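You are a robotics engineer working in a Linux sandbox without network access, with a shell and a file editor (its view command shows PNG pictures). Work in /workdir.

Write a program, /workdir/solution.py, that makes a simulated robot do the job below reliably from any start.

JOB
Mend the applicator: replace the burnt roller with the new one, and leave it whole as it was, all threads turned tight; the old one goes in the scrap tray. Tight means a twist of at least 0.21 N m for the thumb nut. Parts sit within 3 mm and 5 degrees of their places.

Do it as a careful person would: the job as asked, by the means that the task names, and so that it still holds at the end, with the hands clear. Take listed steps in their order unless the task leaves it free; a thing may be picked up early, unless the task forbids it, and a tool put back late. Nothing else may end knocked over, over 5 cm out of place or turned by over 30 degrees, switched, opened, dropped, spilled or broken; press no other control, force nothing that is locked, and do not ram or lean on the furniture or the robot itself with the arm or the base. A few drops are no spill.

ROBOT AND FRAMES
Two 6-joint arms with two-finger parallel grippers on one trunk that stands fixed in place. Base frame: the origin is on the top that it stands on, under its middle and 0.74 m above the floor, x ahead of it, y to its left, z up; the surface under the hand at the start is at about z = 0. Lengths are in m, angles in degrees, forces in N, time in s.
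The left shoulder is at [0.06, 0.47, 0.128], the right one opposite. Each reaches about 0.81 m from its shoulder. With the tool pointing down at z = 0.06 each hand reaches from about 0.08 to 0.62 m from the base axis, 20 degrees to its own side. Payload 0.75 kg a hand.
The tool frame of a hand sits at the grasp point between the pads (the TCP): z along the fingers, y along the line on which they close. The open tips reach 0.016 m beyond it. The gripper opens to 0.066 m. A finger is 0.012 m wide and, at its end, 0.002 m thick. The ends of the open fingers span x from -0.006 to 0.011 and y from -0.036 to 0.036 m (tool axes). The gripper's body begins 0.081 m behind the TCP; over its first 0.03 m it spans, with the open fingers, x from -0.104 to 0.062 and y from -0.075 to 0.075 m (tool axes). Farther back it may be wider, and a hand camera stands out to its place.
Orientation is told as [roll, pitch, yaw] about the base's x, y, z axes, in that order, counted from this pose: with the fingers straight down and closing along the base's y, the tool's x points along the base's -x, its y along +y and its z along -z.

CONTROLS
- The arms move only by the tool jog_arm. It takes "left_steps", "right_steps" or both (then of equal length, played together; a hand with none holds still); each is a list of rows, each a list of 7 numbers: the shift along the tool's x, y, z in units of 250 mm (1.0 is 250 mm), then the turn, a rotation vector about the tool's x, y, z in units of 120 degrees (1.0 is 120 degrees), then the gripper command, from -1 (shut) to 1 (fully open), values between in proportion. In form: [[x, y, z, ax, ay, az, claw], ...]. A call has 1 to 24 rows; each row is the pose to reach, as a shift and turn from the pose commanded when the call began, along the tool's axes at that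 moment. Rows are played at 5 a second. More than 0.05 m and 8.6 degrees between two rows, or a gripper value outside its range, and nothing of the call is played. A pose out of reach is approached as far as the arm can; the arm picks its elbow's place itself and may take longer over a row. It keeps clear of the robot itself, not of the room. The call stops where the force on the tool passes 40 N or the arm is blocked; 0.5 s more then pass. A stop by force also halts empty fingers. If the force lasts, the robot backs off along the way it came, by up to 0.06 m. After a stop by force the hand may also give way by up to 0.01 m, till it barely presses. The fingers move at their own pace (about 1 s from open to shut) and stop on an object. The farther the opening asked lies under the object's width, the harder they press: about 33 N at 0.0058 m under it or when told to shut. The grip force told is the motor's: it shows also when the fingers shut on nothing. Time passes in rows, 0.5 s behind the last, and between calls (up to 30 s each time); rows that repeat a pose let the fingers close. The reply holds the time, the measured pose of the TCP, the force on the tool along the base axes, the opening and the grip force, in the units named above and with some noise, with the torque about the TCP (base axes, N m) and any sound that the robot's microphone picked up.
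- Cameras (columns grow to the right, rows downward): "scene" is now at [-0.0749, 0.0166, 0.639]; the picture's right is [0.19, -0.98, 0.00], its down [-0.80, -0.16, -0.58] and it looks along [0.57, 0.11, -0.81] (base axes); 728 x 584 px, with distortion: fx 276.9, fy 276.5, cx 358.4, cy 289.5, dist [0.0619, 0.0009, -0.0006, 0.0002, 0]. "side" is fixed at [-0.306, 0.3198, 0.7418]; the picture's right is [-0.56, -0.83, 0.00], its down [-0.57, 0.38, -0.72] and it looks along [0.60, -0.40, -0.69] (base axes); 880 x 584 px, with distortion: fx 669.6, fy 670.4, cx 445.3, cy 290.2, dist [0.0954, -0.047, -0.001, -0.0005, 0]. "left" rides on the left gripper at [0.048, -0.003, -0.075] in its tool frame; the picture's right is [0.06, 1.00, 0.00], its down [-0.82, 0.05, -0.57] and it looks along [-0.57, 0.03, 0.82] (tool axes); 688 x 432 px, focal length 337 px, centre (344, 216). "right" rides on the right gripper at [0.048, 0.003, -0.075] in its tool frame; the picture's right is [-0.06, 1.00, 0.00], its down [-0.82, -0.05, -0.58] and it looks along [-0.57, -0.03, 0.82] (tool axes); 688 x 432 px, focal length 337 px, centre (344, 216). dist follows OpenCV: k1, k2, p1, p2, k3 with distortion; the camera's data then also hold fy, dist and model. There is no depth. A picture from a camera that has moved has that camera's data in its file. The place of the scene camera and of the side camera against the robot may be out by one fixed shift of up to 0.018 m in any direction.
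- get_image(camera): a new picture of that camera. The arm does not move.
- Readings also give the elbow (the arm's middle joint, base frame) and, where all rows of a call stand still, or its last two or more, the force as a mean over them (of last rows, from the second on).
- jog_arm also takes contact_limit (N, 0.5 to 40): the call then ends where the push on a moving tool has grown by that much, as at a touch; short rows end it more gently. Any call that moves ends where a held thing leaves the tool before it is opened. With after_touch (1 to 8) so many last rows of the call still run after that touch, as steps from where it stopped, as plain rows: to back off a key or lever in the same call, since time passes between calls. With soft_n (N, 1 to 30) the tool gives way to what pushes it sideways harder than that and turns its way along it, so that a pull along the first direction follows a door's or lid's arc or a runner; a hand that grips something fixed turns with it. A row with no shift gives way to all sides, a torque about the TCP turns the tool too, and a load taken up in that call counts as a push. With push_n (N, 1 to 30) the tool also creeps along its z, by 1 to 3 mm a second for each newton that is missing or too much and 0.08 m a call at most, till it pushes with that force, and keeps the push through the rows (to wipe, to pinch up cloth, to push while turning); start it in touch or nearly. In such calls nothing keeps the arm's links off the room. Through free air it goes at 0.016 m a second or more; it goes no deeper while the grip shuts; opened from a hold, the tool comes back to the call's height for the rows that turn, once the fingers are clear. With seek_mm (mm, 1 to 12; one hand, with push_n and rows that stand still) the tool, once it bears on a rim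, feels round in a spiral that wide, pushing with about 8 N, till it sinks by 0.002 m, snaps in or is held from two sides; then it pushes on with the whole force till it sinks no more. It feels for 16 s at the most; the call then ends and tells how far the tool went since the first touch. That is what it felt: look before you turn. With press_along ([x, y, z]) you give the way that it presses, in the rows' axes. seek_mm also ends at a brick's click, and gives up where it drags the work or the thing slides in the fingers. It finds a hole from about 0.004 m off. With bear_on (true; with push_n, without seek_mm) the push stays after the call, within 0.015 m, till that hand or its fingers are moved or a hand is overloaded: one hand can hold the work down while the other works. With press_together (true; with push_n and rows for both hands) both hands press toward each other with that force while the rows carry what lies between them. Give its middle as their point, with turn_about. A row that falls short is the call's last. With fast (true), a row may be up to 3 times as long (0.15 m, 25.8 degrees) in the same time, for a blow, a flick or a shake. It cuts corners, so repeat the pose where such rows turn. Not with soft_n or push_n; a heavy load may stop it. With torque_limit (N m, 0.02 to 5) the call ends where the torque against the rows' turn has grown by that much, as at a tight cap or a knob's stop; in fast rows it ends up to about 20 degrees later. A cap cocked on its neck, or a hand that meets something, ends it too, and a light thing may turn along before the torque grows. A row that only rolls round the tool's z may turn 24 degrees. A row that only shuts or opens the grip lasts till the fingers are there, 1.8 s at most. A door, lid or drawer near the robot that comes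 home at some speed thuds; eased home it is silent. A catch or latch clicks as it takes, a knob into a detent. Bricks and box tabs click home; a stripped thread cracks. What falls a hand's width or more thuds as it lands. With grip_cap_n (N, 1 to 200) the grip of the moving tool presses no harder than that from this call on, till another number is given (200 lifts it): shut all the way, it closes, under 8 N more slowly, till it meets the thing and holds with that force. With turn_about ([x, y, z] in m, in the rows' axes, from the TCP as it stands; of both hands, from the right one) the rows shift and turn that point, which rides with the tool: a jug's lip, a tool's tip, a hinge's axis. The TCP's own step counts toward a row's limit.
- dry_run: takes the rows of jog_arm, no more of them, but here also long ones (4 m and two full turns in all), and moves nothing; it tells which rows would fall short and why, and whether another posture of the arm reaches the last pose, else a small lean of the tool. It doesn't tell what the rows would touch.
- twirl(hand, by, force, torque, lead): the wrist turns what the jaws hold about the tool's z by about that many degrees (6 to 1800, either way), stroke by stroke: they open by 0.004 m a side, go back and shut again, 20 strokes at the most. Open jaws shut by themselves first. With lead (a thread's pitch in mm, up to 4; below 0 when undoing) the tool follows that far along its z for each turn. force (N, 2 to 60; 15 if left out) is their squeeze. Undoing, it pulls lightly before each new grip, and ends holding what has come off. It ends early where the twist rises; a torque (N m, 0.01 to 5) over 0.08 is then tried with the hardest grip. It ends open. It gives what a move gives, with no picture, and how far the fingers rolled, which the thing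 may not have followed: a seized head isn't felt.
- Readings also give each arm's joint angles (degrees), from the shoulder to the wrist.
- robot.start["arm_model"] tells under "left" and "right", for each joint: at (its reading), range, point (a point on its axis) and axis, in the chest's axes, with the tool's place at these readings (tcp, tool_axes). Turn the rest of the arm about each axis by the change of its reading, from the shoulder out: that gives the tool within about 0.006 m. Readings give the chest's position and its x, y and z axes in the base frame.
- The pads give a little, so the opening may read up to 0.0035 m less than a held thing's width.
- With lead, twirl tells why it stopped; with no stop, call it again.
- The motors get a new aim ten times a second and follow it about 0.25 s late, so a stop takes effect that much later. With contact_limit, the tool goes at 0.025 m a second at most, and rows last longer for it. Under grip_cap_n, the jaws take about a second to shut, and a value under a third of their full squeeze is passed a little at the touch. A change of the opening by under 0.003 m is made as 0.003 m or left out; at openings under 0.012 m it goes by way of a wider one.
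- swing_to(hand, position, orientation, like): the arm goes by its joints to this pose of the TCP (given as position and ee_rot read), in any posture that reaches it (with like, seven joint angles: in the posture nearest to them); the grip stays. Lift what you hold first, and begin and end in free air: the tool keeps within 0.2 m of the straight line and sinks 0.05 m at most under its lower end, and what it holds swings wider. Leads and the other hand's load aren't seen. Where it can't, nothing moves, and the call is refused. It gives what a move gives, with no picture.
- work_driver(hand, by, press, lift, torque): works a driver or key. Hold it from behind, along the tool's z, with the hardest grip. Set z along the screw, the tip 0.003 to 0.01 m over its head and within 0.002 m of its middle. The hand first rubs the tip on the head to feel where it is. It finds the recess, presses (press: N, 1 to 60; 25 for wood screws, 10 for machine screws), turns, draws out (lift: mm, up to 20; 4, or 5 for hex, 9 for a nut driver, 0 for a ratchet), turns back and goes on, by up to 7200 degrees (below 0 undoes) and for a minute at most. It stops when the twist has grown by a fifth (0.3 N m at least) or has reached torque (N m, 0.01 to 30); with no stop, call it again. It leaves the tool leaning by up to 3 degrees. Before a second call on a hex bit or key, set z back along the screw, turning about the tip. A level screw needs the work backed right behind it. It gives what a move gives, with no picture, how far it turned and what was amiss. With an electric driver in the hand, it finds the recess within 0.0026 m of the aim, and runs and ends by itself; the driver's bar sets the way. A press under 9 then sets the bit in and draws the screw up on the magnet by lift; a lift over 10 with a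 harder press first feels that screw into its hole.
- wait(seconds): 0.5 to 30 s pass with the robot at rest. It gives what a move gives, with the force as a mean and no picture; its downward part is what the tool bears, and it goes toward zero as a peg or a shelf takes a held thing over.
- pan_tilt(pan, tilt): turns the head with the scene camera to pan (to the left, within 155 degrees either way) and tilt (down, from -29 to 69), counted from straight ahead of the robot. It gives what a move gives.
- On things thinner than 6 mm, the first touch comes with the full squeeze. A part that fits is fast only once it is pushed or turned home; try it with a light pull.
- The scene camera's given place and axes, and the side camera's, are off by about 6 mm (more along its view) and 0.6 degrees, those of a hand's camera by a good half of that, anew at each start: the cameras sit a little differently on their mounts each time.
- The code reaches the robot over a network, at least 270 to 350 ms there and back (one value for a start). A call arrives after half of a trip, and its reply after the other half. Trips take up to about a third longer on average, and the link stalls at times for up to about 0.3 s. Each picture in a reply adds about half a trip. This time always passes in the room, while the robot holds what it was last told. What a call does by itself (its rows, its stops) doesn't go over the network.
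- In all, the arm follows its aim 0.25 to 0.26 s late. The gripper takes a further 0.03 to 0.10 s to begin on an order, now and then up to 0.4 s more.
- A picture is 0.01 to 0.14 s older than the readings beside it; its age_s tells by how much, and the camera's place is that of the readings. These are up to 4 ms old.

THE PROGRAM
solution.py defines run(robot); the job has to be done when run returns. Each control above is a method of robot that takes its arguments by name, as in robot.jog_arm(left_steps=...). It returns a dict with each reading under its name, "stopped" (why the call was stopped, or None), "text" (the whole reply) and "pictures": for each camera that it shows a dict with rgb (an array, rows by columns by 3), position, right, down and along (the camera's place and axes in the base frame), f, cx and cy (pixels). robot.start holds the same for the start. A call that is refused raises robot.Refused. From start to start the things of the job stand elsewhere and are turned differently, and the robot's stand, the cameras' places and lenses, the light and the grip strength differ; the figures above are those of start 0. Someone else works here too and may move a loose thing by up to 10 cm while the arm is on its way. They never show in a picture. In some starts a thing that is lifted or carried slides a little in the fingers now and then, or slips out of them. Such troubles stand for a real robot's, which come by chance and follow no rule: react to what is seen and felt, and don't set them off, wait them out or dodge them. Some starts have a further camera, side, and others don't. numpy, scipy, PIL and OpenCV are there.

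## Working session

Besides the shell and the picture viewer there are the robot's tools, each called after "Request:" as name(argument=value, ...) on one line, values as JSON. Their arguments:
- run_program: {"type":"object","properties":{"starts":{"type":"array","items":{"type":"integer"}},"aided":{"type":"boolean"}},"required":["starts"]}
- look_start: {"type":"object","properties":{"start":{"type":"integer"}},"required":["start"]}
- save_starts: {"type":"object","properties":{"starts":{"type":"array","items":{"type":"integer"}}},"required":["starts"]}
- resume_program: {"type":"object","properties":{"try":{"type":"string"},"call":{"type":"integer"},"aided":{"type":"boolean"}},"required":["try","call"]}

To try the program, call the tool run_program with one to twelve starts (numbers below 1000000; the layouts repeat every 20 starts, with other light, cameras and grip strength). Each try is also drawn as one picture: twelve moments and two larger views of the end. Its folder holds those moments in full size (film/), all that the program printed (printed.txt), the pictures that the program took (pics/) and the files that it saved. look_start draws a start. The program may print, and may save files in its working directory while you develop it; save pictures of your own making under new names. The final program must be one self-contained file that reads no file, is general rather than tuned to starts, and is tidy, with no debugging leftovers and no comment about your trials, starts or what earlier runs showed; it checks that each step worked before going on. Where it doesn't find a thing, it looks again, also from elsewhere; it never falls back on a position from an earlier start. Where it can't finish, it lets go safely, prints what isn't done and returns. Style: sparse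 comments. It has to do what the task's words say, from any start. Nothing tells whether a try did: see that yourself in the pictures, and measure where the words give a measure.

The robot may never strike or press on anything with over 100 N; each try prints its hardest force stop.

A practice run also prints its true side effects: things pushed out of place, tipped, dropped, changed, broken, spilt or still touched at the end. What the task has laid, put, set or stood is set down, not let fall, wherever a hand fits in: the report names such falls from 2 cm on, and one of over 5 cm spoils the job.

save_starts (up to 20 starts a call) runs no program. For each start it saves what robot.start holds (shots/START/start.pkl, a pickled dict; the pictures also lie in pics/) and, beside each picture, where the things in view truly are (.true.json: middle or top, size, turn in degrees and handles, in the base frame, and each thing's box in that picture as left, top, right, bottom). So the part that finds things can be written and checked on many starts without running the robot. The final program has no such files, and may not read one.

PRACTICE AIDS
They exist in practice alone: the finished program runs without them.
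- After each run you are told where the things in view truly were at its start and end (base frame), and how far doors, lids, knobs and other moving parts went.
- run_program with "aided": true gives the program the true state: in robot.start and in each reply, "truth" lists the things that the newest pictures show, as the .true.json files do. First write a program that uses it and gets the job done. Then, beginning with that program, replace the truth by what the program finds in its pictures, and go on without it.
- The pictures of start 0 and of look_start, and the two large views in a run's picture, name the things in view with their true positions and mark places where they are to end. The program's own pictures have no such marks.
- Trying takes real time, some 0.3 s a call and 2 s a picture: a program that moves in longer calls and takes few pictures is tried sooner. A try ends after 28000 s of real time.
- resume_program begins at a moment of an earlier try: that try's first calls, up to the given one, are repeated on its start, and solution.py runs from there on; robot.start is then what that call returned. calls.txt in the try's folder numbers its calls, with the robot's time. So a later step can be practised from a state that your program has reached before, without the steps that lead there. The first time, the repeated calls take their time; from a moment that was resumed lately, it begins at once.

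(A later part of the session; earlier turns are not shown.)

```bash
cd /workdir && cat src/d_vision.py src/e_arm.py
```

```text
# ---------------------------------------------------------------- outline fitting

class View:
    """One picture. Poses given to it lead from a thing's frame to the camera's."""

    def __init__(self, picture):
        self.rgb = np.asarray(picture['rgb'], np.float32)
        self.smooth = cv2.GaussianBlur(self.rgb, (0, 0), 0.8)
        self.size = np.array(self.rgb.shape[1::-1])
        self.f = np.array([picture['f'], picture.get('fy', picture['f'])])
        self.centre = np.array([picture['cx'], picture['cy']]) - 0.5
        self.dist = np.array(picture.get('dist', np.zeros(5)), float)
        self.told = pose(squared_up([picture[k] for k in ('right', 'down', 'along')]), picture['position'])
        self.camera, self.doubt = self.told, 3.  # doubt: about the camera's height, in mm
        self.blind = np.zeros(self.rgb.shape[:2], bool)
        self.ridges = self.table = None

    def project(self, points):
        q = points[..., :2] / np.maximum(points[..., 2:], 1e-3)
        if self.dist.any():
            k1, k2, p1, p2, k3 = self.dist
            q = np.clip(q, -2, 2)
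            x, y = q[..., 0], q[..., 1]
            r = x * x + y * y
            s = 1 + r * (k1 + r * (k2 + r * k3))
            q = np.stack([x * s + 2 * p1 * x * y + p2 * (r + 2 * x * x),
                          y * s + p1 * (r + 2 * y * y) + 2 * p2 * x * y], -1)
        return q * self.f + self.centre

    def pixels(self, world_points):
        return self.project(apply(inv(self.camera), world_points))

    def on_level(self, pixels, z):
        """World points at height z that these pixels show."""
        q = (np.reshape(pixels, (-1, 1, 2)) - self.centre) / self.f
        q = cv2.undistortPoints(q, np.eye(3), self.dist).reshape(-1, 2)
        d = np.column_stack([q, np.ones(len(q))]) @ self.camera[:3, :3].T
        return self.camera[:3, 3] + d * (z - self.camera[2, 3]) / np.minimum(d[:, 2:], -1e-3)

    def sample(self, uv, image=None):
        uv = uv.astype(np.float32)
        return cv2.remap(self.smooth if image is None else image, uv[..., 0], uv[..., 1], cv2.INTER_LINEAR,
                         borderMode=cv2.BORDER_REPLICATE)

    def sees(self, uv):
        ij = np.clip(uv.round().astype(int), 0, self.size - 1)
        return (uv > 3).all(-1) & (uv < self.size - 4).all(-1) & ~self.blind[ij[..., 1], ij[..., 0]]

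    def mask(self, points):
        """Leave out what these world points enclose."""
        seen = apply(inv(self.camera), points)
        uv = self.project(seen[seen[:, 2] > 0.03])
        if len(uv) > 2:
            self.blind |= cv2.fillConvexPoly(np.zeros(self.blind.shape, np.uint8), cv2.convexHull(uv.astype(np.int32)), 1) > 0

    def colours(self, points):
        """Colours of those points (in the camera's frame) that are in the picture."""
        uv = self.project(points)
        uv = uv[(points[:, 2] > 0.02) & self.sees(uv)]
        return self.sample(uv[None])[0] if len(uv) else np.zeros((0, 3))

    def tints(self, points):
        """Brightness, redness and yellowness against the table, as logarithms."""
        if self.table is None:
            grid = np.mgrid[0.05:0.42:0.015, -0.35:0.36:0.015, 0:1].reshape(3, -1).T
            colours = self.colours(apply(inv(self.camera), grid))
            if len(colours) < 20:
                colours = self.smooth[::20, ::20].reshape(-1, 3)
            redness = np.log((colours[:, 0] + 3) / (colours[:, 1] + 3))
            colours = colours[redness < np.percentile(redness, 15) + 0.2]
            self.table = np.median(colours[colours.sum(1) >= np.percentile(colours.sum(1), 40)], axis=0)
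        r, g, b = np.log((self.colours(points) + 3) / (self.table + 3)).T
        return np.column_stack([g, r - g, g - b])

    def outline(self, shapes, T, others=(), spacing=5.):
        """Visible edge points of the shapes, with their pixels and normals."""
        eye = inv(T)[:3, 3]
        step = spacing * np.clip(norm(eye) * 0.85, 0.07, 0.8) / self.f[0]
        points, along = (np.concatenate(x) for x in zip(*[e for s in shapes for e in s.edges(eye, step)]))
        seen = apply(T, points)
        keep = (seen[:, 2] > 0.02) & self.sees(self.project(seen))
        for group, place in [(shapes, T), *others]:
            local, eye = apply(inv(place), seen), inv(place)[:3, 3]
            for shape in group:
                keep &= ~shape.hides(local, eye)
        points, uv = points[keep], self.project(seen[keep])
        tangent = unit(self.project(apply(T, points + 1e-4 * along[keep])) - uv)
        return points, uv, tangent[:, ::-1] * [1, -1]

    def crossings(self, uv, normal, reach):
        """Offsets and strengths of the picture's edges along each normal."""
        s = np.arange(-reach - 1.5, reach + 1.6, 0.5)
        line = uv[:, None] + s[:, None] * normal[:, None]
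        beside = (normal[:, ::-1] * [1, -1])[:, None]
        colour = sum(self.sample(line + k * beside) for k in (-1.2, 0, 1.2)) / 3
        g = norm(colour[:, 2:] - colour[:, :-2], axis=2) / np.sqrt(colour[:, 1:-1].mean(2) + 15)
        a, b, c = g[:, :-2], g[:, 1:-1], g[:, 2:]
        peak = (b > a) & (b >= c)
        g = b * peak
        strength = g ** 2 / (g ** 2 + 1) * np.sqrt(g / (g.max(1, keepdims=True) + 1e-6))
        return s[2:-2] + 0.25 * peak * (a - c) / np.minimum(a - 2 * b + c, -1e-6), strength

    def best_shifts(self, uv, normal, reach, count=3):
        """Shifts in the picture that lay an outline best on edges of the same direction."""
        if self.ridges is None:
            soft = cv2.GaussianBlur(self.rgb, (0, 0), 1.6)
            scale = 8 * np.sqrt(soft.mean(2, keepdims=True) + 15)
            gx, gy = cv2.Sobel(soft, -1, 1, 0) / scale, cv2.Sobel(soft, -1, 0, 1) / scale
            xx, xy, yy = (gx * gx).sum(2), (gx * gy).sum(2), (gy * gy).sum(2)
            angles = np.arange(12, dtype=np.float32) * np.pi / 12
            g = [np.sqrt(np.abs(xx * c * c + 2 * xy * c * s + yy * s * s)) for c, s in zip(np.cos(angles), np.sin(angles))]
            g = [np.maximum(g[k] - g[k - 6], 0) * ~self.blind for k in range(12)]
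            self.ridges = [np.pad(x / (x + 0.5), 80) for x in g]
        reach = int(min(reach, 80))
        side, corners = 2 * reach + 1, uv.round().astype(int) + 80 - reach
        kinds = np.round(np.arctan2(normal[:, 1], normal[:, 0]) * 12 / np.pi).astype(int) % 12
        score = sum(self.ridges[k][v:v + side, u:u + side] for (u, v), k in zip(corners, kinds)) / len(uv)
        tops = np.argwhere(score >= cv2.dilate(score, np.ones((9, 9), np.uint8)))
        tops = tops[np.argsort(-score[tuple(tops.T)])[:count]]
        return [(score[v, u], np.array([u, v]) - reach) for v, u in tops]


class Fit:
    """Pose of shapes in a view, drawn toward a guess.

    slack is how far the guess may be off: shifts (mm) and turns about the pivot, along the given axes.
    quality is the share of the outline that lies on edges.
    """

    def __init__(self, view, shapes, guess, slack, pivot=(0, 0, 0), others=(), axes=np.eye(3)):
        self.view, self.shapes, self.guess, self.others, self.axes = view, shapes, guess, others, axes
        self.slack, self.pivot = np.array(slack, float), np.array(pivot, float)
        self.T, self.quality, self.count = guess, 0., 0

    def at(self, x):
        return self.guess @ nudge(np.r_[self.axes @ x[:3], self.axes @ x[3:]], self.pivot)

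    def flow(self, x, points):
        uv = self.view.project(apply(self.at(x), points))
        return np.stack([self.view.project(apply(self.at(x + 0.01 * e), points)) - uv for e in np.eye(6)], -1) / 0.01

    def refine(self, x=np.zeros(6), widths=(5, 3, 2, 1.5, 1, 1, 0.8)):
        for width in widths:
            points, uv, normal = self.view.outline(self.shapes, self.at(x), self.others)
            if len(points) < 8:
                return self
            offset, strength = self.view.crossings(uv, normal, np.ceil(2.5 * width + 1))
            J = np.einsum('nij,ni->nj', self.flow(x, points), normal)
            dx = np.zeros(6)
            for _ in range(3):
                w = strength * np.exp(-0.5 * ((offset - (J @ dx)[:, None]) / width) ** 2)
                total = w.sum(1)
                trust = total / (total + 0.3) / (2 * width) ** 2
                aim = (w * offset).sum(1) / (total + 1e-9)
                dx = np.linalg.solve(J.T @ (J * trust[:, None]) + np.diag(self.slack ** -2),
                                     J.T @ (trust * aim) - x / self.slack ** 2)
            x = x + dx
        hits = (strength * (np.abs(offset - (J @ dx)[:, None]) < 1.2)).max(1)
        if hits.mean() > self.quality:
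            self.T, self.quality, self.count, self.x = self.at(x), hits.mean(), len(points), x
            self.points, self.hits = points, hits
        return self

    @property
    def pose(self):
        return self.view.camera @ self.T

    def tint(self):
        middle = self.points.mean(0)
        tints = self.view.tints(apply(self.T, middle + 0.65 * (self.points - middle)))
        return np.median(tints, axis=0) if len(tints) else np.full(3, np.inf)

    def search(self, reach, starts=(np.zeros(6),), tries=3):
        seeds = []
        for start in starts:
            points, uv, normal = self.view.outline(self.shapes, self.at(start), self.others, spacing=7.)
            if len(points) < 8:
                continue
            middle = points.mean(0)
            for score, shift in self.view.best_shifts(uv, normal, reach):
                goal, x = self.view.project(apply(self.at(start), middle)) + shift, start
                for _ in range(2):
                    J, give = self.flow(x, middle), self.slack ** 2 * [1, 1, 1, 1, 1, 0]
                    miss = goal - self.view.project(apply(self.at(x), middle))
                    x = x + give * (J.T @ np.linalg.solve((J * give) @ J.T + 0.01 * np.eye(2), miss))
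                seeds.append((score, x))
        for _, x in sorted(seeds, key=lambda seed: -seed[0])[:tries]:
            self.refine(x, widths=(3, 2, 2, 1.5, 1, 1, 0.8))
        return self


def sightings(view, shapes, lie, spots, yaws, spread):
    """Likely poses, best first, of a thing within spread of the spots; lie is its pose over a spot."""
    back, found = inv(view.camera), []
    for x, y, z in spots:
        seen = apply(back, [x, y, z])
        if seen[2] < 0.05 or not view.sees(view.project(seen)):
            continue
        for yaw in yaws:
            points, uv, normal = view.outline(shapes, back @ standing(x, y, z, yaw) @ lie, spacing=4.)
            if len(points) < 10:
                continue
            middle = apply(standing(x, y, z, yaw) @ lie, points.mean(0))
            for score, shift in view.best_shifts(uv, normal, spread * view.f[0] / seen[2] + 2, 2):
                step = view.on_level(view.pixels(middle) + shift, middle[2])[0] - middle
                if norm(step) < 2 * spread:
                    found.append((score * len(points) / (len(points) + 8), x + step[0], y + step[1], z, yaw))
    given = np.full((1, 4), np.inf)
    for _, *place in sorted(found, reverse=True):
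        if norm((given - place) * [1, 1, 2, 0.6 * MM], axis=1).min() > 0.012:
            given = np.vstack([given, place])
            yield standing(*place) @ lie


def variants(axis, values):
    return [np.eye(6)[axis] * value for value in values]


def finger_outline(side, width):
    return (FINGER + [0, width / 2 / MM, 0]) * [1, side, 1]


def finger_mask(view, mount, width):
    mask = np.zeros(view.blind.shape, np.uint8)
    for side in (-1, 1):
        top, a, b, c, low = view.project(apply(inv(mount), finger_outline(side, width) * MM))
        knee = a + (top - a) * 72 / (top - a)[1]
        corners = [a, b, c, c + 3 * (low - c), (side * 2000, 2000), (side * 2000, knee[1]), knee]
        cv2.fillPoly(mask, [np.round(corners).astype(np.int32)], 1)
    return cv2.dilate(mask, np.ones((7, 7), np.uint8)) > 0


def fit_mount(view, mount, width):
    """Where a hand camera truly sits, from the outline of the fingers."""
    shapes = []
    for side in (-1, 1):
        top, a, b, c, low = finger_outline(side, width)
        shapes += [Lines(top, a), Lines(b, c), Lines(b, c), Lines(c, low)]
    depths = [np.r_[mount[:3, 2] * d, 0, 0, 0] for d in np.arange(-12, 12.1, 1.5)]
    fit = Fit(view, shapes, inv(mount), (3, 3, 5, 0.3, 0.3, 0.3), mount[:3, 3]).search(30, depths)
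    return inv(fit.T), fit.quality



# ---------------------------------------------------------------- arms

JOINTS = [0, 1, 3, 4, 5, 6]
OPEN = 0.066


def tool_axes(rpy):
    return Rotation.from_euler('xyz', rpy, degrees=True).as_matrix() @ FINGERS_DOWN


class Chain:
    def __init__(self, model, chest):
        self.at, self.range = np.array(model['at'])[JOINTS], np.array(model['range'])[JOINTS]
        self.axes = unit(np.array(model['axis'])[JOINTS] @ chest[:3, :3].T)
        self.points = apply(chest, np.array(model['point'])[JOINTS])
        self.home = chest @ pose(squared_up(model['tool_axes']), model['tcp'])

    def links(self, q):
        T, axes, points = np.eye(4), [], []
        for axis, point, R in zip(self.axes, self.points, turn(self.axes * (q - self.at)[:, None])):
            axes.append(T[:3, :3] @ axis)
            points.append(apply(T, point))
            T = T @ pose(R, point - R @ point)
        return T @ self.home, np.array(axes), np.array(points)

    def tool(self, q):
        return self.links(q)[0]

    def solve(self, goal, q):
        """Joint angles for a pose, near q, or None."""
        for _ in range(40):
            T, axes, points = self.links(q)
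            miss = gap(T, goal)
            if np.abs(miss).max() < 0.01:
                return q
            J = np.hstack([np.radians(np.cross(axes, T[:3, 3] - points)) / MM, axes]).T
            step = np.linalg.solve(J.T @ J + 1e-4 * np.eye(6), J.T @ miss)
            q = q + step * min(1, 25 / np.abs(step).max())
        return None


class Arm:
    """One arm. Poses are true ones, as far as the calibration knows.

    A joint sticks while its command lies within a band round its angle, so each command leads by that band's edge.
    """

    def __init__(self, robot, name):
        self.robot, self.name, self.side = robot, name, 1 if name == 'left' else -1
        start = robot.start
        self.chain = Chain(start['arm_model'][name], pose(squared_up(start['chest axes']), start['chest position']))
        self.shoulder = self.chain.points[1]
        self.errors = np.zeros(12)  # of the joints' readings, and of the camera's mount
        self.claw, self.command, self.anchored = 1., None, False
        self.drift, self.way = np.zeros(6), np.zeros(6)
        self.held, self.hold = None, None  # the part in the fingers, and its pose in the tool's frame
        self.read(start)
        self.mount = inv(self.chain.tool(self.q)) @ View(start['pictures'][name]).told
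        self.rest = facing(self.shoulder[0] + 0.09, self.shoulder[1] - 0.19 * self.side, 0.26, -45 * self.side)

    def read(self, reply):
        told = pose(tool_axes(reply[self.name + '_ee_rot']), reply[self.name + '_position'])
        angles = np.array(reply[self.name + '_joint angles'])[JOINTS]
        exact = self.chain.solve(told, angles)
        self.q = angles if exact is None else exact
        self.width, self.squeeze = reply[self.name + '_grip_width'], reply[self.name + '_grasp_force']
        self.support, self.twist = reply[self.name + '_force'][2], -told[:3, 2] @ reply[self.name + '_moment']
        return reply

    def tool_at(self, q):
        return self.chain.tool(q + self.errors[:6])

    @property
    def tool(self):
        return self.tool_at(self.q)

    def camera(self, q, errors):
        return self.chain.tool(q + errors[:6]) @ nudge(errors[6:], UP * 0.01) @ self.mount

    def picture(self):
        return View(self.robot.get_image(camera=self.name)['pictures'][self.name])

    def look(self):
        view = self.picture()
        view.q, view.camera = self.q, self.camera(self.q, self.errors)
        view.blind = finger_mask(view, self.mount, self.width)
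        return view

    def load(self):
        """The held part as something that hides others from the hand's camera."""
        return [(self.held.shapes, inv(self.mount) @ self.hold)] if self.held else []

    def hide_in(self, view):
        joints = self.chain.links(self.q + self.errors[:6])[2]
        ball = 0.045 * np.vstack([np.eye(3), -np.eye(3)])
        for a, b in ((1, 2), (2, 4)):
            view.mask(np.vstack([joints[a] + ball, joints[b] + ball]))
        view.mask(apply(self.tool, hand_points(self.width)[0]))

    def bearing(self, point):
        out = point - self.shoulder
        return np.degrees(np.arctan2(out[1], out[0]))

    def angles(self, goal, near=None):
        """Readings at which the tool is at this pose, or None."""
        wrist = apply(goal, -0.2 * UP)
        if norm(wrist - self.shoulder) > 0.62:
            return None
        if near is None:
            bearing = self.bearing(wrist)
            near = np.array([-self.side * bearing, 20, 60, 0, 100, 0])
            near[5] = -self.side * wrap(bearing - yaw_of(goal @ pose(FINGERS_DOWN)))
        q = self.chain.solve(goal, near + self.errors[:6])
        if q is None:
            return None
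        q = q - self.errors[:6]
        margin = np.array([5, 3, 22, 5, 3, 5])
        return q if (q > self.chain.range[:, 0] + margin).all() and (q < self.chain.range[:, 1] - margin).all() else None

    def band(self, q):
        reach = norm((self.chain.tool(q)[:3, 3] - self.shoulder)[:2])
        return (np.array([0, 0.12 - 3.07 * reach, -0.43, 0, 0.03, 0]) + self.drift,
                np.array([0.1, 0.2 + 1.9 * reach, 0.48, 0.04, 0.22, 0.1]))

    def at_ease(self):
        return self.chain.tool(self.q + self.band(self.q)[0])

    def anchor(self):
        """Make the command known again. Only in free air."""
        self.drift, self.way, self.anchored = np.zeros(6), np.zeros(6), True
        self.command = self.at_ease()
        rpy = Rotation.from_matrix(self.command[:3, :3] @ FINGERS_DOWN).as_euler('xyz', degrees=True)
        with suppress(self.robot.Refused):
            self.read(self.robot.swing_to(hand=self.name, position=self.command[:3, 3].tolist(), orientation=rpy.tolist(),
                                          like=np.insert(self.q, 2, 0).tolist()))

    def play(self, steps, claws=None, **options):
        """Play steps from the commanded pose. Tells why the call was stopped, if it was."""
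        rows = [[*(step[:3, 3] / 0.25).tolist(), *(turn_of(step) / 120).tolist(), claw]
                for step, claw in zip(steps, claws or [self.claw] * len(steps))]
        return self.jog(rows, steps[-1], **options)

    def jog(self, rows, step, **options):
        try:
            stopped = self.read(self.robot.jog_arm(**{self.name + '_steps': rows}, **options))['stopped']
        except self.robot.Refused as reason:
            raise Trouble(f'a move was refused: {reason}') from None
        self.command = self.chain.tool(self.q) if stopped else self.command @ step
        self.anchored = self.anchored and not stopped
        if self.held and (self.width < self.held.width - 0.008 or stopped and 'left the tool' in stopped):
            part, self.held = self.held, None
            part.last_seen = self.tool[:3, 3]
            raise Trouble(f'the {part.name} slipped from the fingers')
        return stopped

    def line(self, *goals, pace=25., q=None):
        """Joint angles along straight lines through the goals, pace mm apart, or None."""
        q = self.q if q is None else q
        path, here = [], self.tool_at(q)
        for goal in goals:
            d = gap(here, goal)
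            count = int(np.ceil(max(norm(d[:3]) / pace, norm(d[3:]) / 5.5, 0.5)))
            for k in range(1, count + 1):
                q = self.angles(between(here, goal, k / count), q)
                if q is None:
                    return None
                path.append(q)
            here = goal
        return path

    def sweep(self, start, end):
        """Joint angles from start to end, each joint at its own steady pace."""
        tools = [self.tool_at(q) for q in np.linspace(start, end, 9)]
        steps = np.array([gap(a, b) for a, b in zip(tools, tools[1:])])
        count = 8 * max(norm(steps[:, :3], axis=1).max() / 22, norm(steps[:, 3:], axis=1).max() / 5.5)
        return list(np.linspace(start, end, int(count) + 2)[1:])

    def follow(self, path, free=True):
        last, commands = self.q, []
        for q in path:
            middle, half = self.band(q)
            moving = np.abs(q - last) > 0.02
            self.way = np.where(moving, np.sign(q - last), self.way)
            self.aim = q + middle + half * self.way
            commands.append(self.chain.tool(self.aim))
            last = np.where(moving, q, last)
        d = gap(self.command, commands[0])
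        count = int(max(norm(d[:3]) / 45, norm(d[3:]) / 8)) + 1
        commands = [between(self.command, commands[0], k / count) for k in range(1, count)] + commands + commands[-1:]
        for k in range(0, len(commands), 24):
            stopped = self.play([inv(self.command) @ T for T in commands[k:k + 24]])
            if stopped:
                raise Trouble(f'the {self.name} arm was stopped: {stopped}')
        if free:
            self.drift = self.drift + 0.35 * np.clip(path[-1] - self.q, -1, 1)

    def move(self, *goals, pace=25., free=True):
        """Go in straight lines through the goals. Tells by how much the tool is off the last one."""
        path = self.line(*goals, pace=pace)
        if path is None:
            raise Trouble(f'the {self.name} hand does not reach {goals[-1][:3, 3].round(2)}')
        self.follow(path, free)
        return gap(goals[-1], self.tool)

    def rise(self, height, pace=12.):
        """Go straight up, as far as the arm reaches. Tells by how much the tool falls short."""
        for share in np.arange(1, 0, -0.1):
            if self.line(raised(self.tool, height * share), pace=pace):
                return -self.move(raised(self.tool, height * share), pace=pace, free=False)[2] * MM
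        return 0.

    def lower(self, goal, start, step, push):
        """Come down on the goal's vertical in steps till the tool bears on something. Tells how far above the goal."""
        free = max(self.support, 4.)
        for height in np.arange(start - step, -0.012, -step):
            miss = self.move(raised(goal, height), free=False)
            if self.support > free + push or miss[2] > 3 + push / 2:
                break
        return self.tool[2, 3] - goal[2, 3]

    def roll(self, angle, pace=20., **options):
        """Turn about the tool's z alone."""
        count = int(np.ceil(abs(angle) / pace))
        rows = [[0., 0., 0., 0., 0., float(angle * k / count / 120), self.claw] for k in range(1, count + 1)]
        return self.jog(rows, pose(turn(UP * angle)), **options)

    def grip(self, width, force=200.):
        before, self.claw = self.claw, float(np.clip(2 * width / OPEN - 1, -1, 1))
        self.way = np.zeros(6)
        self.play([inv(self.command) @ self.at_ease()] * 3, [before, self.claw, self.claw], grip_cap_n=force)


class Calibration:
    """Errors of both arms and the applicator's place, fitted to all views of the applicator."""

    PIVOT = np.array([0, -0.02, 0.08])
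    ARM_SLACK = np.array([2.5] * 6 + [0.7] * 3 + [0.35] * 3)

    def __init__(self, arms, rough):
        self.arms, self.rough, self.sights = arms, rough, []
        self.x = np.zeros(3 + 12 * len(arms))
        self.slack = np.r_[12, 12, 2, np.tile(self.ARM_SLACK, len(arms))]

    def place(self, x=None):
        x = self.x if x is None else x
        return self.rough @ standing(x[0] * MM, x[1] * MM, 0, x[2])

    def share(self, arm):
        return 3 + 12 * self.arms.index(arm) + np.arange(12)

    def knows(self, arm):
        return sum(sight[0] is arm for sight in self.sights)

    def miss(self, x, arm, q, T):
        seen = inv(self.place(x)) @ arm.camera(q, x[self.share(arm)]) @ T
        return np.r_[(apply(seen, self.PIVOT) - self.PIVOT) / MM / 0.7, turn_of(seen) / 0.3]

    def add(self, arm, q, T):
        self.sights.append((arm, q, T))
        for _ in range(3):
            H, g = np.diag(self.slack ** -2), -self.x / self.slack ** 2
            for sight in self.sights:
                miss, used = self.miss(self.x, *sight), np.r_[0, 1, 2, self.share(sight[0])]
                J = np.zeros((6, len(self.x)))
                for k in used:
                    J[:, k] = (self.miss(self.x + 0.01 * np.eye(len(self.x))[k], *sight) - miss) / 0.01
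                H, g = H + J.T @ J, g - J.T @ miss
            self.x = self.x + np.linalg.solve(H, g)
        for each in self.arms:
            each.errors = self.x[self.share(each)]
```

```bash
cd /workdir && cat src/f_world.py
```

```text
# ---------------------------------------------------------------- things

THREAD = 0.008  # how high above its seat the nut comes free
TABLE_TINT = np.array([(-0.75, 0.35), (-0.1, 0.1), (-0.12, 0.12)])


def within(tints, bounds):
    return ((bounds[:, 0] < tints) & (tints < bounds[:, 1])).all(-1)


def circle(middle, radius):
    a = np.linspace(0, 2 * np.pi, 24, endpoint=False)
    return middle + radius * np.column_stack([np.cos(a), np.sin(a), 0 * a])


def table_spots(step, x=(0, 0.56), y=(-0.45, 0.46)):
    return np.mgrid[x[0]:x[1]:step, y[0]:y[1]:step, 0:1].reshape(3, -1).T


def grasp(spot, pad, yaw=0, tilt=0):
    """The tool in a part's frame, when spot on the part lies at pad on the tool (mm)."""
    return facing(*np.array(spot) * MM, yaw) @ pose(turn((0, tilt, 0))) @ pose(None, -np.array(pad) * MM)


class Thing:
    """tint holds the least and the most brightness, redness and yellowness; yaws are the turns that look different."""

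    def __init__(self, name, shapes, tint, yaws, radius):
        self.name, self.shapes, self.tint, self.radius = name, shapes, np.array(tint), radius
        self.lies, self.middle = [(np.eye(4), yaws)], np.zeros(3)
        self.pose, self.last_seen, self.seated = None, None, False

    def lose(self):
        if self.pose is not None:
            self.last_seen = apply(self.pose, self.middle)
        self.pose, self.seated = None, False

    def looks_like(self, fit, quality=0.35):
        return fit.quality > quality and fit.count > 13 and bool(within(fit.tint(), self.tint))


class Part(Thing):
    """A part that slides down pins to its seat, from entry above it. tilts are the other ways in which it may lie."""

    def __init__(self, name, shapes, tint, radius, seat, entry, width, grasps, tilts=(), yaws=(0,)):
        super().__init__(name, shapes, tint, yaws, radius)
        self.seat, self.entry, self.width, self.opening = standing(*seat), entry, width, width + 0.02
        self.rise = 0.  # how far above its seat it rests
        self.grasps = self.pulls = grasps
        self.points = np.concatenate([p for shape in shapes for z in (-1, 1) for p, _ in shape.edges(np.array([1, 1, z]), 0.008)])
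        self.middle = UP * self.points[:, 2].max() / 2
        self.spins = [standing(0, 0, 0, yaw) for yaw in (range(0, 360, 15) if len(yaws) == 1 else (0,))]
        for tilt in tilts:
            T = pose(turn((0, tilt, 0))) @ pose(None, -self.middle)
            self.lies.append((raised(T, -apply(T, self.points)[:, 2].min()), range(0, 360, 20) if tilt % 180 else (0,)))

    @property
    def rest(self):
        return raised(self.seat, self.rise)

    @property
    def stands(self):
        return lean_of(self.pose) < 10 and self.pose[2, 3] < 0.005

    @property
    def lift(self):
        return self.entry - self.rise + 0.02 if self.seated else 0.06


def roller(name, tint):
    grasps = [grasp((0, 0, 35), (3, 0, 2), tilt=tilt) for tilt in (0, 10, -10, 20, -20)]
    grasps += [grasp((0, 0, 31), (4.7, 0, 8), tilt=tilt) for tilt in (40, -50)]
    part = Part(name, ROLLER, tint, 0.018, (0, 0, 0.034), 0.064, 0.0358, grasps, tilts=(90,))
    part.spins += [nudge(np.array([0, 0, 0, 180, 0, 0]), part.middle) @ spin for spin in part.spins]
    return part


def thumb_nut():
    grasps = [grasp((0, 0, 14), (0, 0, 6))]
    grasps += [grasp((0, 0, 13), (4.7, 0, 9), tilt=tilt) for tilt in (20, -20, 40, -50)]
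    grasps += [grasp((0, 0, 11), (4.7, 0, 11), tilt=tilt) for tilt in (130, -140)]
    return Part('thumb nut', NUT, [(-2.8, -0.9), (-0.25, 0.15), (-0.35, 0.1)], 0.016, (0, -0.046, 0.099), 0.014, 0.0305,
                grasps, tilts=(90, 180, 42))


def bridge():
    """It is put on by the stud's hole, where a push does not tip it, and pulled off between pillar and roller."""
    part = Part('bridge', BRIDGE, [(-1.6, 0.4), (0.03, 0.4), (0.27, 1.1)], 0.05, (0, -0.035, 0.087), 0.026, 0.0257,
                [grasp((0, -9, 6), (4.5, 0, 12), yaw) for yaw in (90, -90)], yaws=range(0, 360, 15))
    part.pulls = [grasp((0, 11.5, 6), (4.5, 0, 12), yaw) for yaw in (90, -90)]
    return part


class Bench:
    """What is known of the things on the table."""

    def __init__(self):
        self.machine = Thing('applicator', MACHINE, [(-9, 9)] * 3, range(-30, 31, 10), 0.15)
        self.leaflet = Thing('leaflet', LEAFLET, [(-0.6, 0.9), (-0.15, 0.1), (-0.22, 0.1)], range(-125, -54, 7), 0.21)
        self.tray = Thing('scrap tray', TRAY, [(-1.8, 0), (0.38, 1.4), (-0.3, 0.3)], range(0, 180, 12), 0.085)
        self.nut, self.bridge = thumb_nut(), bridge()
        self.old = roller('burnt roller', [(-1.8, -0.2), (0.1, 0.55), (0.03, 0.55)])
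        self.new = roller('new roller', [(-0.9, 0.6), (-0.2, 0.08), (-0.28, 0.08)])
        self.parts = [self.nut, self.bridge, self.old, self.new]
        self.nut.seated = self.bridge.seated = self.old.seated = True

    @property
    def scrapped(self):
        if self.old.pose is None or self.tray.pose is None:
            return False
        return bool((np.abs(apply(inv(self.tray.pose) @ self.old.pose, self.old.middle)) < (0.05, 0.04, 0.036)).all())

    def set_machine(self, T):
        self.machine.pose = T
        for part in self.parts:
            if part.seated:
                part.pose = T @ part.rest

    def assembly(self, but=None):
        return MACHINE + [s for part in self.parts if part.seated and part is not but for s in placed(part.shapes, part.rest)]

    def things(self, but=None):
        return [thing for thing in (self.machine, self.leaflet, self.tray, *self.parts)
                if thing.pose is not None and thing is not but]

    def solids(self, but=None):
        return STAND + [Placed(shape, thing.pose) for thing in self.things(but) for shape in thing.shapes
                        if not isinstance(shape, Lines)]

    def floors(self, thing, step, **bounds):
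        """A grid of spots on which a thing could lie: on the table, the applicator or the tray."""
        if thing not in self.parts:
            return table_spots(step, **bounds)
        shapes = placed(self.assembly(), self.machine.pose) + placed(TRAY, self.tray.pose)
        spots, heights = table_spots(step / 3, **bounds), np.arange(0.1, 0, -0.001)
        columns = (spots[:, None] + heights[:, None] * UP).reshape(-1, 3)
        inside = distance(shapes, columns).reshape(len(spots), -1) < 0
        spots[:, :2] = np.round(spots[:, :2] / step) * step
        spots[:, 2] = np.where(inside.any(1), heights[inside.argmax(1)], 0)
        return np.unique(spots[~inside[:, 0]], axis=0)

    def share(self, view, points, tint=TABLE_TINT, also=()):
        """How many of these points are in sight, and the share of them that has this tint."""
        hidden = np.any([shape.hides(points, view.camera[:3, 3]) for shape in (*self.solids(), *also)], axis=0)
        tints = view.tints(apply(inv(view.camera), points[~hidden]))
        return len(tints), within(tints, tint).sum() / (len(tints) + 1)

    def bare(self, view, middle, radius):
        count, share = self.share(view, np.vstack([circle(middle, radius * k) for k in (0.3, 0.65, 1)]))
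        return count > 55 and share > 0.85

    def fit(self, view, thing, T, slack, others=()):
        """A fit of a thing near the pose T, with the slack along the table's axes."""
        shapes = self.assembly() if thing is self.machine else thing.shapes
        return Fit(view, shapes, inv(view.camera) @ T, slack, thing.middle, [(self.solids(thing), inv(view.camera)), *others],
                   T[:3, :3].T)

    def find(self, view, thing, spots, spread, fallen=False, others=()):
        """The best fit of a thing near one of the spots, or None. Only a fallen thing may lie in any way."""
        solids, shapes = self.solids(thing), self.assembly() if thing is self.machine else thing.shapes

        def possible(T):
            middle = apply(T, [thing.middle]) + 0.004 * UP
            if distance(solids, middle)[0] < 0.006 or any(s.hides(middle + 0.01 * UP, view.camera[:3, 3])[0] for s in solids):
                return False
            if not fallen:
                return True
            points = apply(T, thing.points)
            return -0.005 < min(distance(solids, points).min(), points[:, 2].min()) < 0.005

        def merit(fit):
            return fit.quality * fit.count / (fit.count + 10)

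        def apart(fit):
            count, share = self.share(view, circle(fit.pose[:3, 3] * [1, 1, 0], thing.radius + 0.012), also=placed(shapes, fit.pose))
            return fallen or thing not in self.parts or share > 0.5

        fits = [self.fit(view, thing, T, (10, 10, view.doubt, 0.5, 0.5, 6), others).refine(widths=(3, 2, 1.5, 1, 1))
                for lie, yaws in thing.lies[:None if fallen else 1]
                for T in islice(filter(possible, sightings(view, shapes, lie, spots, yaws, spread)), 10)]
        fits = sorted((fit for fit in fits if thing.looks_like(fit, 0.25) and apart(fit)), key=merit, reverse=True)
        if fallen and fits:
            askew = max((self.fit(view, thing, fit.pose, (6, 6, 6, 12, 12, 8)).refine() for fit in fits[:4]), key=merit)
            if merit(askew) > merit(fits[0]) + 0.1:
                fits = [askew]
        return fits[0] if fits and thing.looks_like(fits[0], 0.43) else None
```

```bash
cd /workdir && cat src/g_hands.py
```

```text
# ---------------------------------------------------------------- looking and handling

class Hands:
    """Finding, taking and setting down."""

    def __init__(self, robot):
        self.robot, self.bench = robot, Bench()
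        self.arms = [Arm(robot, 'left'), Arm(robot, 'right')]
        self.calibration, self.overview = None, None

    def nearest_arm(self, point=None):
        if point is None:
            point = (self.bench.machine.pose @ self.bench.nut.seat)[:3, 3]
        return min(self.arms, key=lambda arm: norm(arm.shoulder - point))

    # ------------------------------------------------------------ from afar

    def look_around(self, camera='scene'):
        """A picture of the bench. The applicator, once known, tells where the camera truly is."""
        view, machine = View(self.robot.get_image(camera=camera)['pictures'][camera]), self.bench.machine
        for arm in self.arms:
            arm.hide_in(view)
        view.doubt = 12.
        if machine.pose is not None:
            fit = self.bench.fit(view, machine, machine.pose, (20, 20, 12, 0.5, 0.5, 2)).search(30)
            if machine.looks_like(fit):
                view.camera, view.doubt = levelled(machine.pose) @ inv(fit.T), 3.
        return view

    def overviews(self):
        """One picture after another: ahead, from the side camera if there is one, and with the head turned."""
        self.clear_hands()
        self.overview = self.look_around()
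        yield self.overview
        if 'side' in self.robot.start['pictures']:
            self.clear_hands()
            yield self.look_around('side')
        for pan, tilt in ((40, 60), (-40, 60)):
            self.clear_hands()
            self.robot.pan_tilt(pan=pan, tilt=tilt)
            view = self.look_around()
            self.robot.pan_tilt(pan=0, tilt=58)
            yield view

    def get_ready(self):
        for arm in self.arms:
            arm.anchor()
            mount, quality = fit_mount(View(self.robot.start['pictures'][arm.name]), arm.mount, arm.width)
            arm.follow(arm.sweep(arm.q, arm.angles(arm.rest)))
            if quality < 0.6:
                mount, quality = max((mount, quality), fit_mount(arm.picture(), arm.mount, arm.width), key=lambda x: x[1])
            arm.mount = mount

    def survey(self):
        bench = self.bench
        for view in self.overviews():
            if bench.machine.pose is None and (fit := bench.find(view, bench.machine, table_spots(0.1), 0.06)):
                bench.set_machine(levelled(fit.pose))
                view.camera, view.doubt = bench.machine.pose @ inv(fit.T), 3.
            for thing, spots, spread in ((bench.leaflet, table_spots(0.15, (0.3, 0.7)), 0.09),
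                                         (bench.tray, table_spots(0.1), 0.06), (bench.new, table_spots(0.06), 0.036)):
                if thing.pose is None and bench.machine.pose is not None and (fit := bench.find(view, thing, spots, spread)):
                    thing.pose = fit.pose
            if len(bench.things()) == 7:
                break
        if bench.machine.pose is None:
            raise Trouble('the applicator was not found')
        self.calibration = Calibration(self.arms, bench.machine.pose)

    def hints(self, thing):
        """Places where a lost thing may be, the likeliest first."""
        bench, is_part = self.bench, thing in self.bench.parts
        near = bench.machine.pose[:3, 3] if thing.last_seen is None else thing.last_seen
        if thing.last_seen is not None:
            yield near
        for view in self.overviews():
            if fit := bench.find(view, thing, bench.floors(thing, 0.06, x=(-0.1, 0.6), y=(-0.5, 0.5)), 0.036, is_part):
                yield apply(fit.pose, thing.middle)
        yield from sorted(table_spots(0.12, (0.1, 0.47), (-0.36, 0.37)), key=lambda point: norm(point - near))[:14]

    def search(self, thing):
        for point in self.hints(thing):
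            if self.look_for(thing, point, 0.19, 0.2):
                if thing.seated or thing is self.bench.tray or self.look_for(thing, apply(thing.pose, thing.middle), 0.1, 0.03):
                    return
                thing.pose = None
        raise Trouble(f'the {thing.name} was not found')

    # ------------------------------------------------------------ from near

    def look_for(self, thing, point, height, reach):
        """Look round a point with the nearer hand."""
        bench, arm = self.bench, self.nearest_arm(point)
        self.calibrate(arm)
        goal = self.viewpoint(arm, point, height)
        if goal is None:
            return False
        arm.grip(OPEN)
        self.travel(arm, goal)
        view, is_part = arm.look(), thing in bench.parts
        if is_part and thing.pose is None and norm((point - apply(bench.machine.pose, thing.seat[:3, 3]))[:2]) < 0.04:
            self.sight(arm, view)
            if self.on_pins(view, thing):
                return True
        step = min(0.04, reach / 2)
        spots = bench.floors(thing, step, x=point[0] + np.array([-reach, reach]), y=point[1] + np.array([-reach, reach]))
        fit = bench.find(view, thing, spots, 0.65 * step, is_part)
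        if fit:
            thing.pose = fit.pose
        return bool(fit)

    def sight(self, arm, view):
        """Fit the applicator in a hand's view, and learn the arm's errors from it."""
        bench, known = self.bench, self.calibration.knows(arm)
        slack, reach = [((12, 12, 10, 3, 3, 3), 70), ((4, 4, 4, 1.5, 1.5, 1.5), 30), ((2, 2, 2, 1, 1, 1), 16)][min(known, 2)]
        fit = Fit(view, bench.assembly(), inv(view.camera) @ self.calibration.place(), slack, Calibration.PIVOT, arm.load())
        fit.search(reach, variants(5, (-4, 0, 4) if known == 0 else (0,)), tries=5 if known == 0 else 3)
        if fit.quality < 0.36 or fit.count < 80:
            raise Trouble(f'the {arm.name} hand does not make out the applicator')
        self.calibration.add(arm, view.q, fit.T)
        view.camera = arm.camera(view.q, arm.errors)
        bench.set_machine(fit.pose)
        return fit

    def on_pins(self, view, part):
        """Whether a part is seen on its pins; notes how far above its seat."""
        fit = self.bench.fit(view, part, self.bench.machine.pose @ part.seat, (0.4, 0.4, 8, 0.5, 0.5, 0.5))
        for height in np.arange(0, 11, 2.5):
            fit.refine(np.eye(6)[2] * height, widths=(3, 2, 1.5, 1, 1))
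        if part.looks_like(fit, 0.42) and norm(fit.x[:2]) < 1.5:
            part.seated, part.rise = True, float(np.clip(fit.x[2] * MM, 0, THREAD))
            part.pose = self.bench.machine.pose @ part.rest
        else:
            part.lose()
        return fit if part.seated else None

    def spot(self, arm, view, thing, spread):
        """Renew a thing's pose from a hand's view."""
        if thing.seated:
            return self.sight(arm, view)
        fit = self.bench.fit(view, thing, thing.pose, (spread / MM, spread / MM, 2, 0.7, 0.7, 8), arm.load())
        fit.search(spread * view.f[0] / norm(fit.guess[:3, 3]) + 6, tries=4)
        if not thing.looks_like(fit):
            spots = table_spots(0.03, *(thing.pose[:2, 3:] + [-0.12, 0.13]))
            fit = self.bench.find(view, thing, spots, 0.02, others=arm.load())
        if fit is None:
            thing.lose()
            raise Trouble(f'the {thing.name} is not where it was')
        thing.pose = fit.pose
        return fit

    def see_hold(self, arm, view):
        """Renew how the held part sits in the fingers. It is taken to have tipped only if that fits clearly better."""
        shapes, pads = placed(arm.held.shapes, arm.hold), (0.002, 0, 0.006)
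        fit = Fit(view, shapes, inv(arm.mount), (3, 0.7, 3, 0.5, 0.5, 1.5), pads).search(30)
        tips = range(-8, 9, 8) if fit.quality > 0.55 else range(-48, 49, 8)
        tipped = Fit(view, shapes, inv(arm.mount), (5, 0.7, 5, 1.5, max(tips), 1.5), pads).search(50, variants(4, tips), len(tips))
        if tipped.quality > fit.quality + 0.07:
            fit = tipped
        if fit.quality < 0.35:
            raise Trouble(f'the {arm.held.name} cannot be made out in the fingers')
        arm.hold = arm.mount @ fit.T @ arm.hold
        return fit

    def viewpoint(self, arm, point, height, turned=0.):
        """A pose from which the hand's camera sees a point, turned away from looking straight outward, or None."""
        solids = self.bench.solids(arm.held)
        for back, up in sorted(product(np.arange(-0.04, 0.25, 0.02), (0, 0.03, 0.06, 0.09)), key=lambda x: abs(x[0]) + 2 * x[1]):
            T = standing(*point[:2], height + up, arm.bearing(point)) @ standing(-back, 0, 0, turned) @ facing(-0.02, 0, 0, 0)
            q = arm.angles(T)
            if q is not None and q[2] > 45 and self.room(arm, [T], OPEN, solids).min() > 0.01:
                return T
        return None

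    def calibrate(self, arm):
        for height, turned in ((0.21, 0), (0.18, 50), (0.165, -50), (0.19, 25), (0.2, -25)):
            if self.calibration.knows(arm) >= 3:
                return
            goal = self.viewpoint(arm, apply(self.bench.machine.pose, (0, -0.02, 0)), height, turned)
            if goal is not None:
                self.travel(arm, goal)
                with suppress(Trouble):
                    self.sight(arm, arm.look())
        if self.calibration.knows(arm) < 2:
            raise Trouble(f'the {arm.name} hand does not make out the applicator')

    # ------------------------------------------------------------ moving

    def room(self, arm, tools, width, solids, loaded=True):
        """The room to spare at each point of the hand and its load, at these poses."""
        points, needs = hand_points(width)
        if loaded and arm.held:
            points, needs = np.vstack([points, apply(arm.hold, arm.held.points)]), np.r_[needs, [0.002] * len(arm.held.points)]
        points = np.concatenate([apply(T, points) for T in tools])
        return np.minimum(distance(solids, points), points[:, 2] + 0.001) - np.tile(needs, len(tools))

    def travel(self, arm, goal):
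        """Go to a pose in free air, no higher than needed."""
        self.clear_hands(but=arm)
        if not arm.anchored:
            arm.anchor()
        solids, end, best = self.bench.solids(arm.held), arm.angles(goal), (-np.inf, None)
        if end is None:
            raise Trouble(f'the {arm.name} hand does not reach {goal[:3, 3].round(2)}')
        for height in np.arange(min(arm.tool[2, 3], goal[2, 3], 0.26), 0.27, 0.02):
            up, down = self.climb(arm, arm.q, height), self.climb(arm, end, height)
            across = arm.sweep(up[-1], down[-1])
            room = self.room(arm, [arm.tool_at(q) for q in across], arm.width, solids).min()
            if room > best[0] + 0.002:
                best = room, up[1:] + across + down[-2::-1]
            if room > 0.012:
                break
        if best[0] < 0:
            raise Trouble(f'the {arm.name} hand has no free way')
        arm.follow(best[1])

    def climb(self, arm, q, height):
        """Joint angles straight up to a height, or as far as the arm reaches."""
        path = [q]
        for rise in np.arange(0.02, height - arm.tool_at(q)[2, 3] + 0.015, 0.02):
            higher = arm.angles(raised(arm.tool_at(q), rise), path[-1])
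            if higher is None:
                break
            path.append(higher)
        return path

    def withdraw(self, arm):
        if norm(gap(arm.tool, arm.rest)[:3]) > 40:
            self.travel(arm, arm.rest)

    def clear_hands(self, but=None):
        for arm in self.arms:
            if arm is not but:
                self.withdraw(arm)

    def effort(self, arm, tool, lift, width, solids):
        """How awkward it is to come down to this pose from so far above it."""
        low = arm.angles(tool) if tilt_of(tool) < 56 else None
        high = None if low is None else arm.angles(raised(tool, lift), low)
        if high is None:
            return np.inf
        room = self.room(arm, [tool, raised(tool, lift / 2), raised(tool, lift)], width, solids, loaded=False)
        if room.min() < 0:
            return np.inf
        return np.exp(-room / 0.006).sum() / 25 + 3 * (25 / (high[2] - 11)) ** 2 + (low[5] / 170) ** 4 + (tilt_of(tool) / 22) ** 2

    def easiest(self, arm, part, grip, places, lift):
        """The least effort with which a part is held at one of these places, and its pose there."""
        solids, poses = self.bench.solids(part), [T @ spin for T in places for spin in part.spins]
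        efforts = [self.effort(arm, T @ grip, lift, part.opening, solids) for T in poses]
        return (min(efforts), poses[np.argmin(efforts)]) if poses else (np.inf, None)

    def plan(self, part, places, lift, most_tilt=180):
        """The arm, the grasp and the part's two poses that best bring it to one of the places, or None."""
        least, best = np.inf, None
        grips = [grip for grip in (part.pulls if part.seated else part.grasps) if tilt_of(grip) < most_tilt]
        for arm, grip in product(self.arms, grips):
            first, start = self.easiest(arm, part, grip, [part.pose], part.lift)
            if first < least:
                last, end = self.easiest(arm, part, grip, places, lift)
                if first + last < least:
                    least, best = first + last, (arm, grip, start, end)
        return best

    def free_spots(self, part, near, lean):
        """Batches of poses on bare table with room for the fingers, the nearest first.

        A nut that leans by far more than a quarter turn is first stood on its rim.
        """
        bench, spots = self.bench, table_spots(0.03, (0.08, 0.42), (-0.39, 0.4))
        room = distance(bench.solids(part), spots + 0.005 * UP) - part.radius
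        cost = norm((spots - near)[:, :2], axis=1) + 3 * np.maximum(0.07 - room, 0)
        if part is bench.nut and lean > 110:
            lie, yaws = part.lies[1][0], range(0, 360, 30)
        else:
            lie, yaws = np.eye(4), range(-90, 91, 30) if part is bench.bridge else (0,)
        bare = (spots[k] for k in np.argsort(cost) if room[k] > 0.03 and bench.bare(self.overview, spots[k], part.radius + 0.02))
        while batch := list(islice(bare, 4)):
            yield [standing(*spot, yaw) @ lie for spot in batch for yaw in yaws]

    # ------------------------------------------------------------ taking and leaving

    def take(self, arm, part, grip, start):
        """Grip a part and lift it clear."""
        spin = inv(part.pose) @ start

        def tool():
            return part.pose @ spin @ grip

        self.calibrate(arm)
        arm.grip(part.opening if part.seated else OPEN)
        for back, spread in ((0.05, 0.003),) if part.seated else ((0.09, 0.025), (0.055, 0.006)):
            goal = tool()
            self.travel(arm, goal @ pose(None, -back * UP))
            self.spot(arm, arm.look(), part, spread)
            if norm(gap(goal, tool())[:3]) > 25 or norm(gap(goal, tool())[3:]) > 20:
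                raise Trouble(f'the {part.name} lies elsewhere now')
        if not part.seated:
            arm.grip(part.opening)
        goal = tool()
        arm.move(raised(goal, 0.035), pace=10)
        if arm.move(raised(goal, 0.012), pace=8, free=False)[2] > 5 or arm.move(goal, pace=4, free=False)[2] > 5:
            raise Trouble(f'the fingers do not get down beside the {part.name}')
        arm.grip(0)
        lift = part.lift
        part.lose()
        if abs(arm.width - part.width) > 0.004:
            raise Trouble(f'the fingers missed the {part.name}')
        arm.held, arm.hold = part, inv(arm.tool) @ goal @ inv(grip)
        arm.hold[1, 3] = inv(grip)[1, 3]
        if arm.rise(lift, pace=8) > 0.015:
            arm.move(goal, pace=8, free=False)
            arm.held = None
            raise Trouble(f'the {part.name} sticks')
        self.see_hold(arm, arm.look())

    def let_go(self, arm):
        """Open the fingers, and go up till the camera sees the part."""
        part = arm.held
        part.pose, arm.held = arm.tool @ arm.hold, None
        arm.grip(part.opening)
        arm.rise(0.05)

    def set_down(self, arm, place, floor=TABLE_TINT):
        """Carry the held part to a place on a level surface of this tint, and leave it there."""
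        part = arm.held
        self.travel(arm, raised(place @ inv(arm.hold), 0.065))
        view = arm.look()
        self.see_hold(arm, view)
        foot = apply(place, part.points)
        foot = np.column_stack([foot[:, :2], np.full(len(foot), foot[:, 2].min() + 0.001)])
        count, share = self.bench.share(view, foot.mean(0) + 1.4 * (foot - foot.mean(0)), floor, placed(part.shapes, arm.tool @ arm.hold))
        if count > 15 and share < 0.6:
            self.overview = self.look_around()
            raise Trouble(f'the place for the {part.name} is not free')
        goal = place @ inv(arm.hold)
        arm.move(raised(goal, 0.02), pace=12)
        arm.move(raised(goal, 0.008), pace=5, free=False)
        if abs(arm.lower(goal, 0.008, 0.002, 4)) > 0.007:
            raise Trouble(f'the {part.name} does not come to rest where it should')
        self.let_go(arm)
        part.pose = place
        if tilt_of(goal) < 25:
            self.spot(arm, arm.look(), part, 0.005)
        else:
            part.lose()
```

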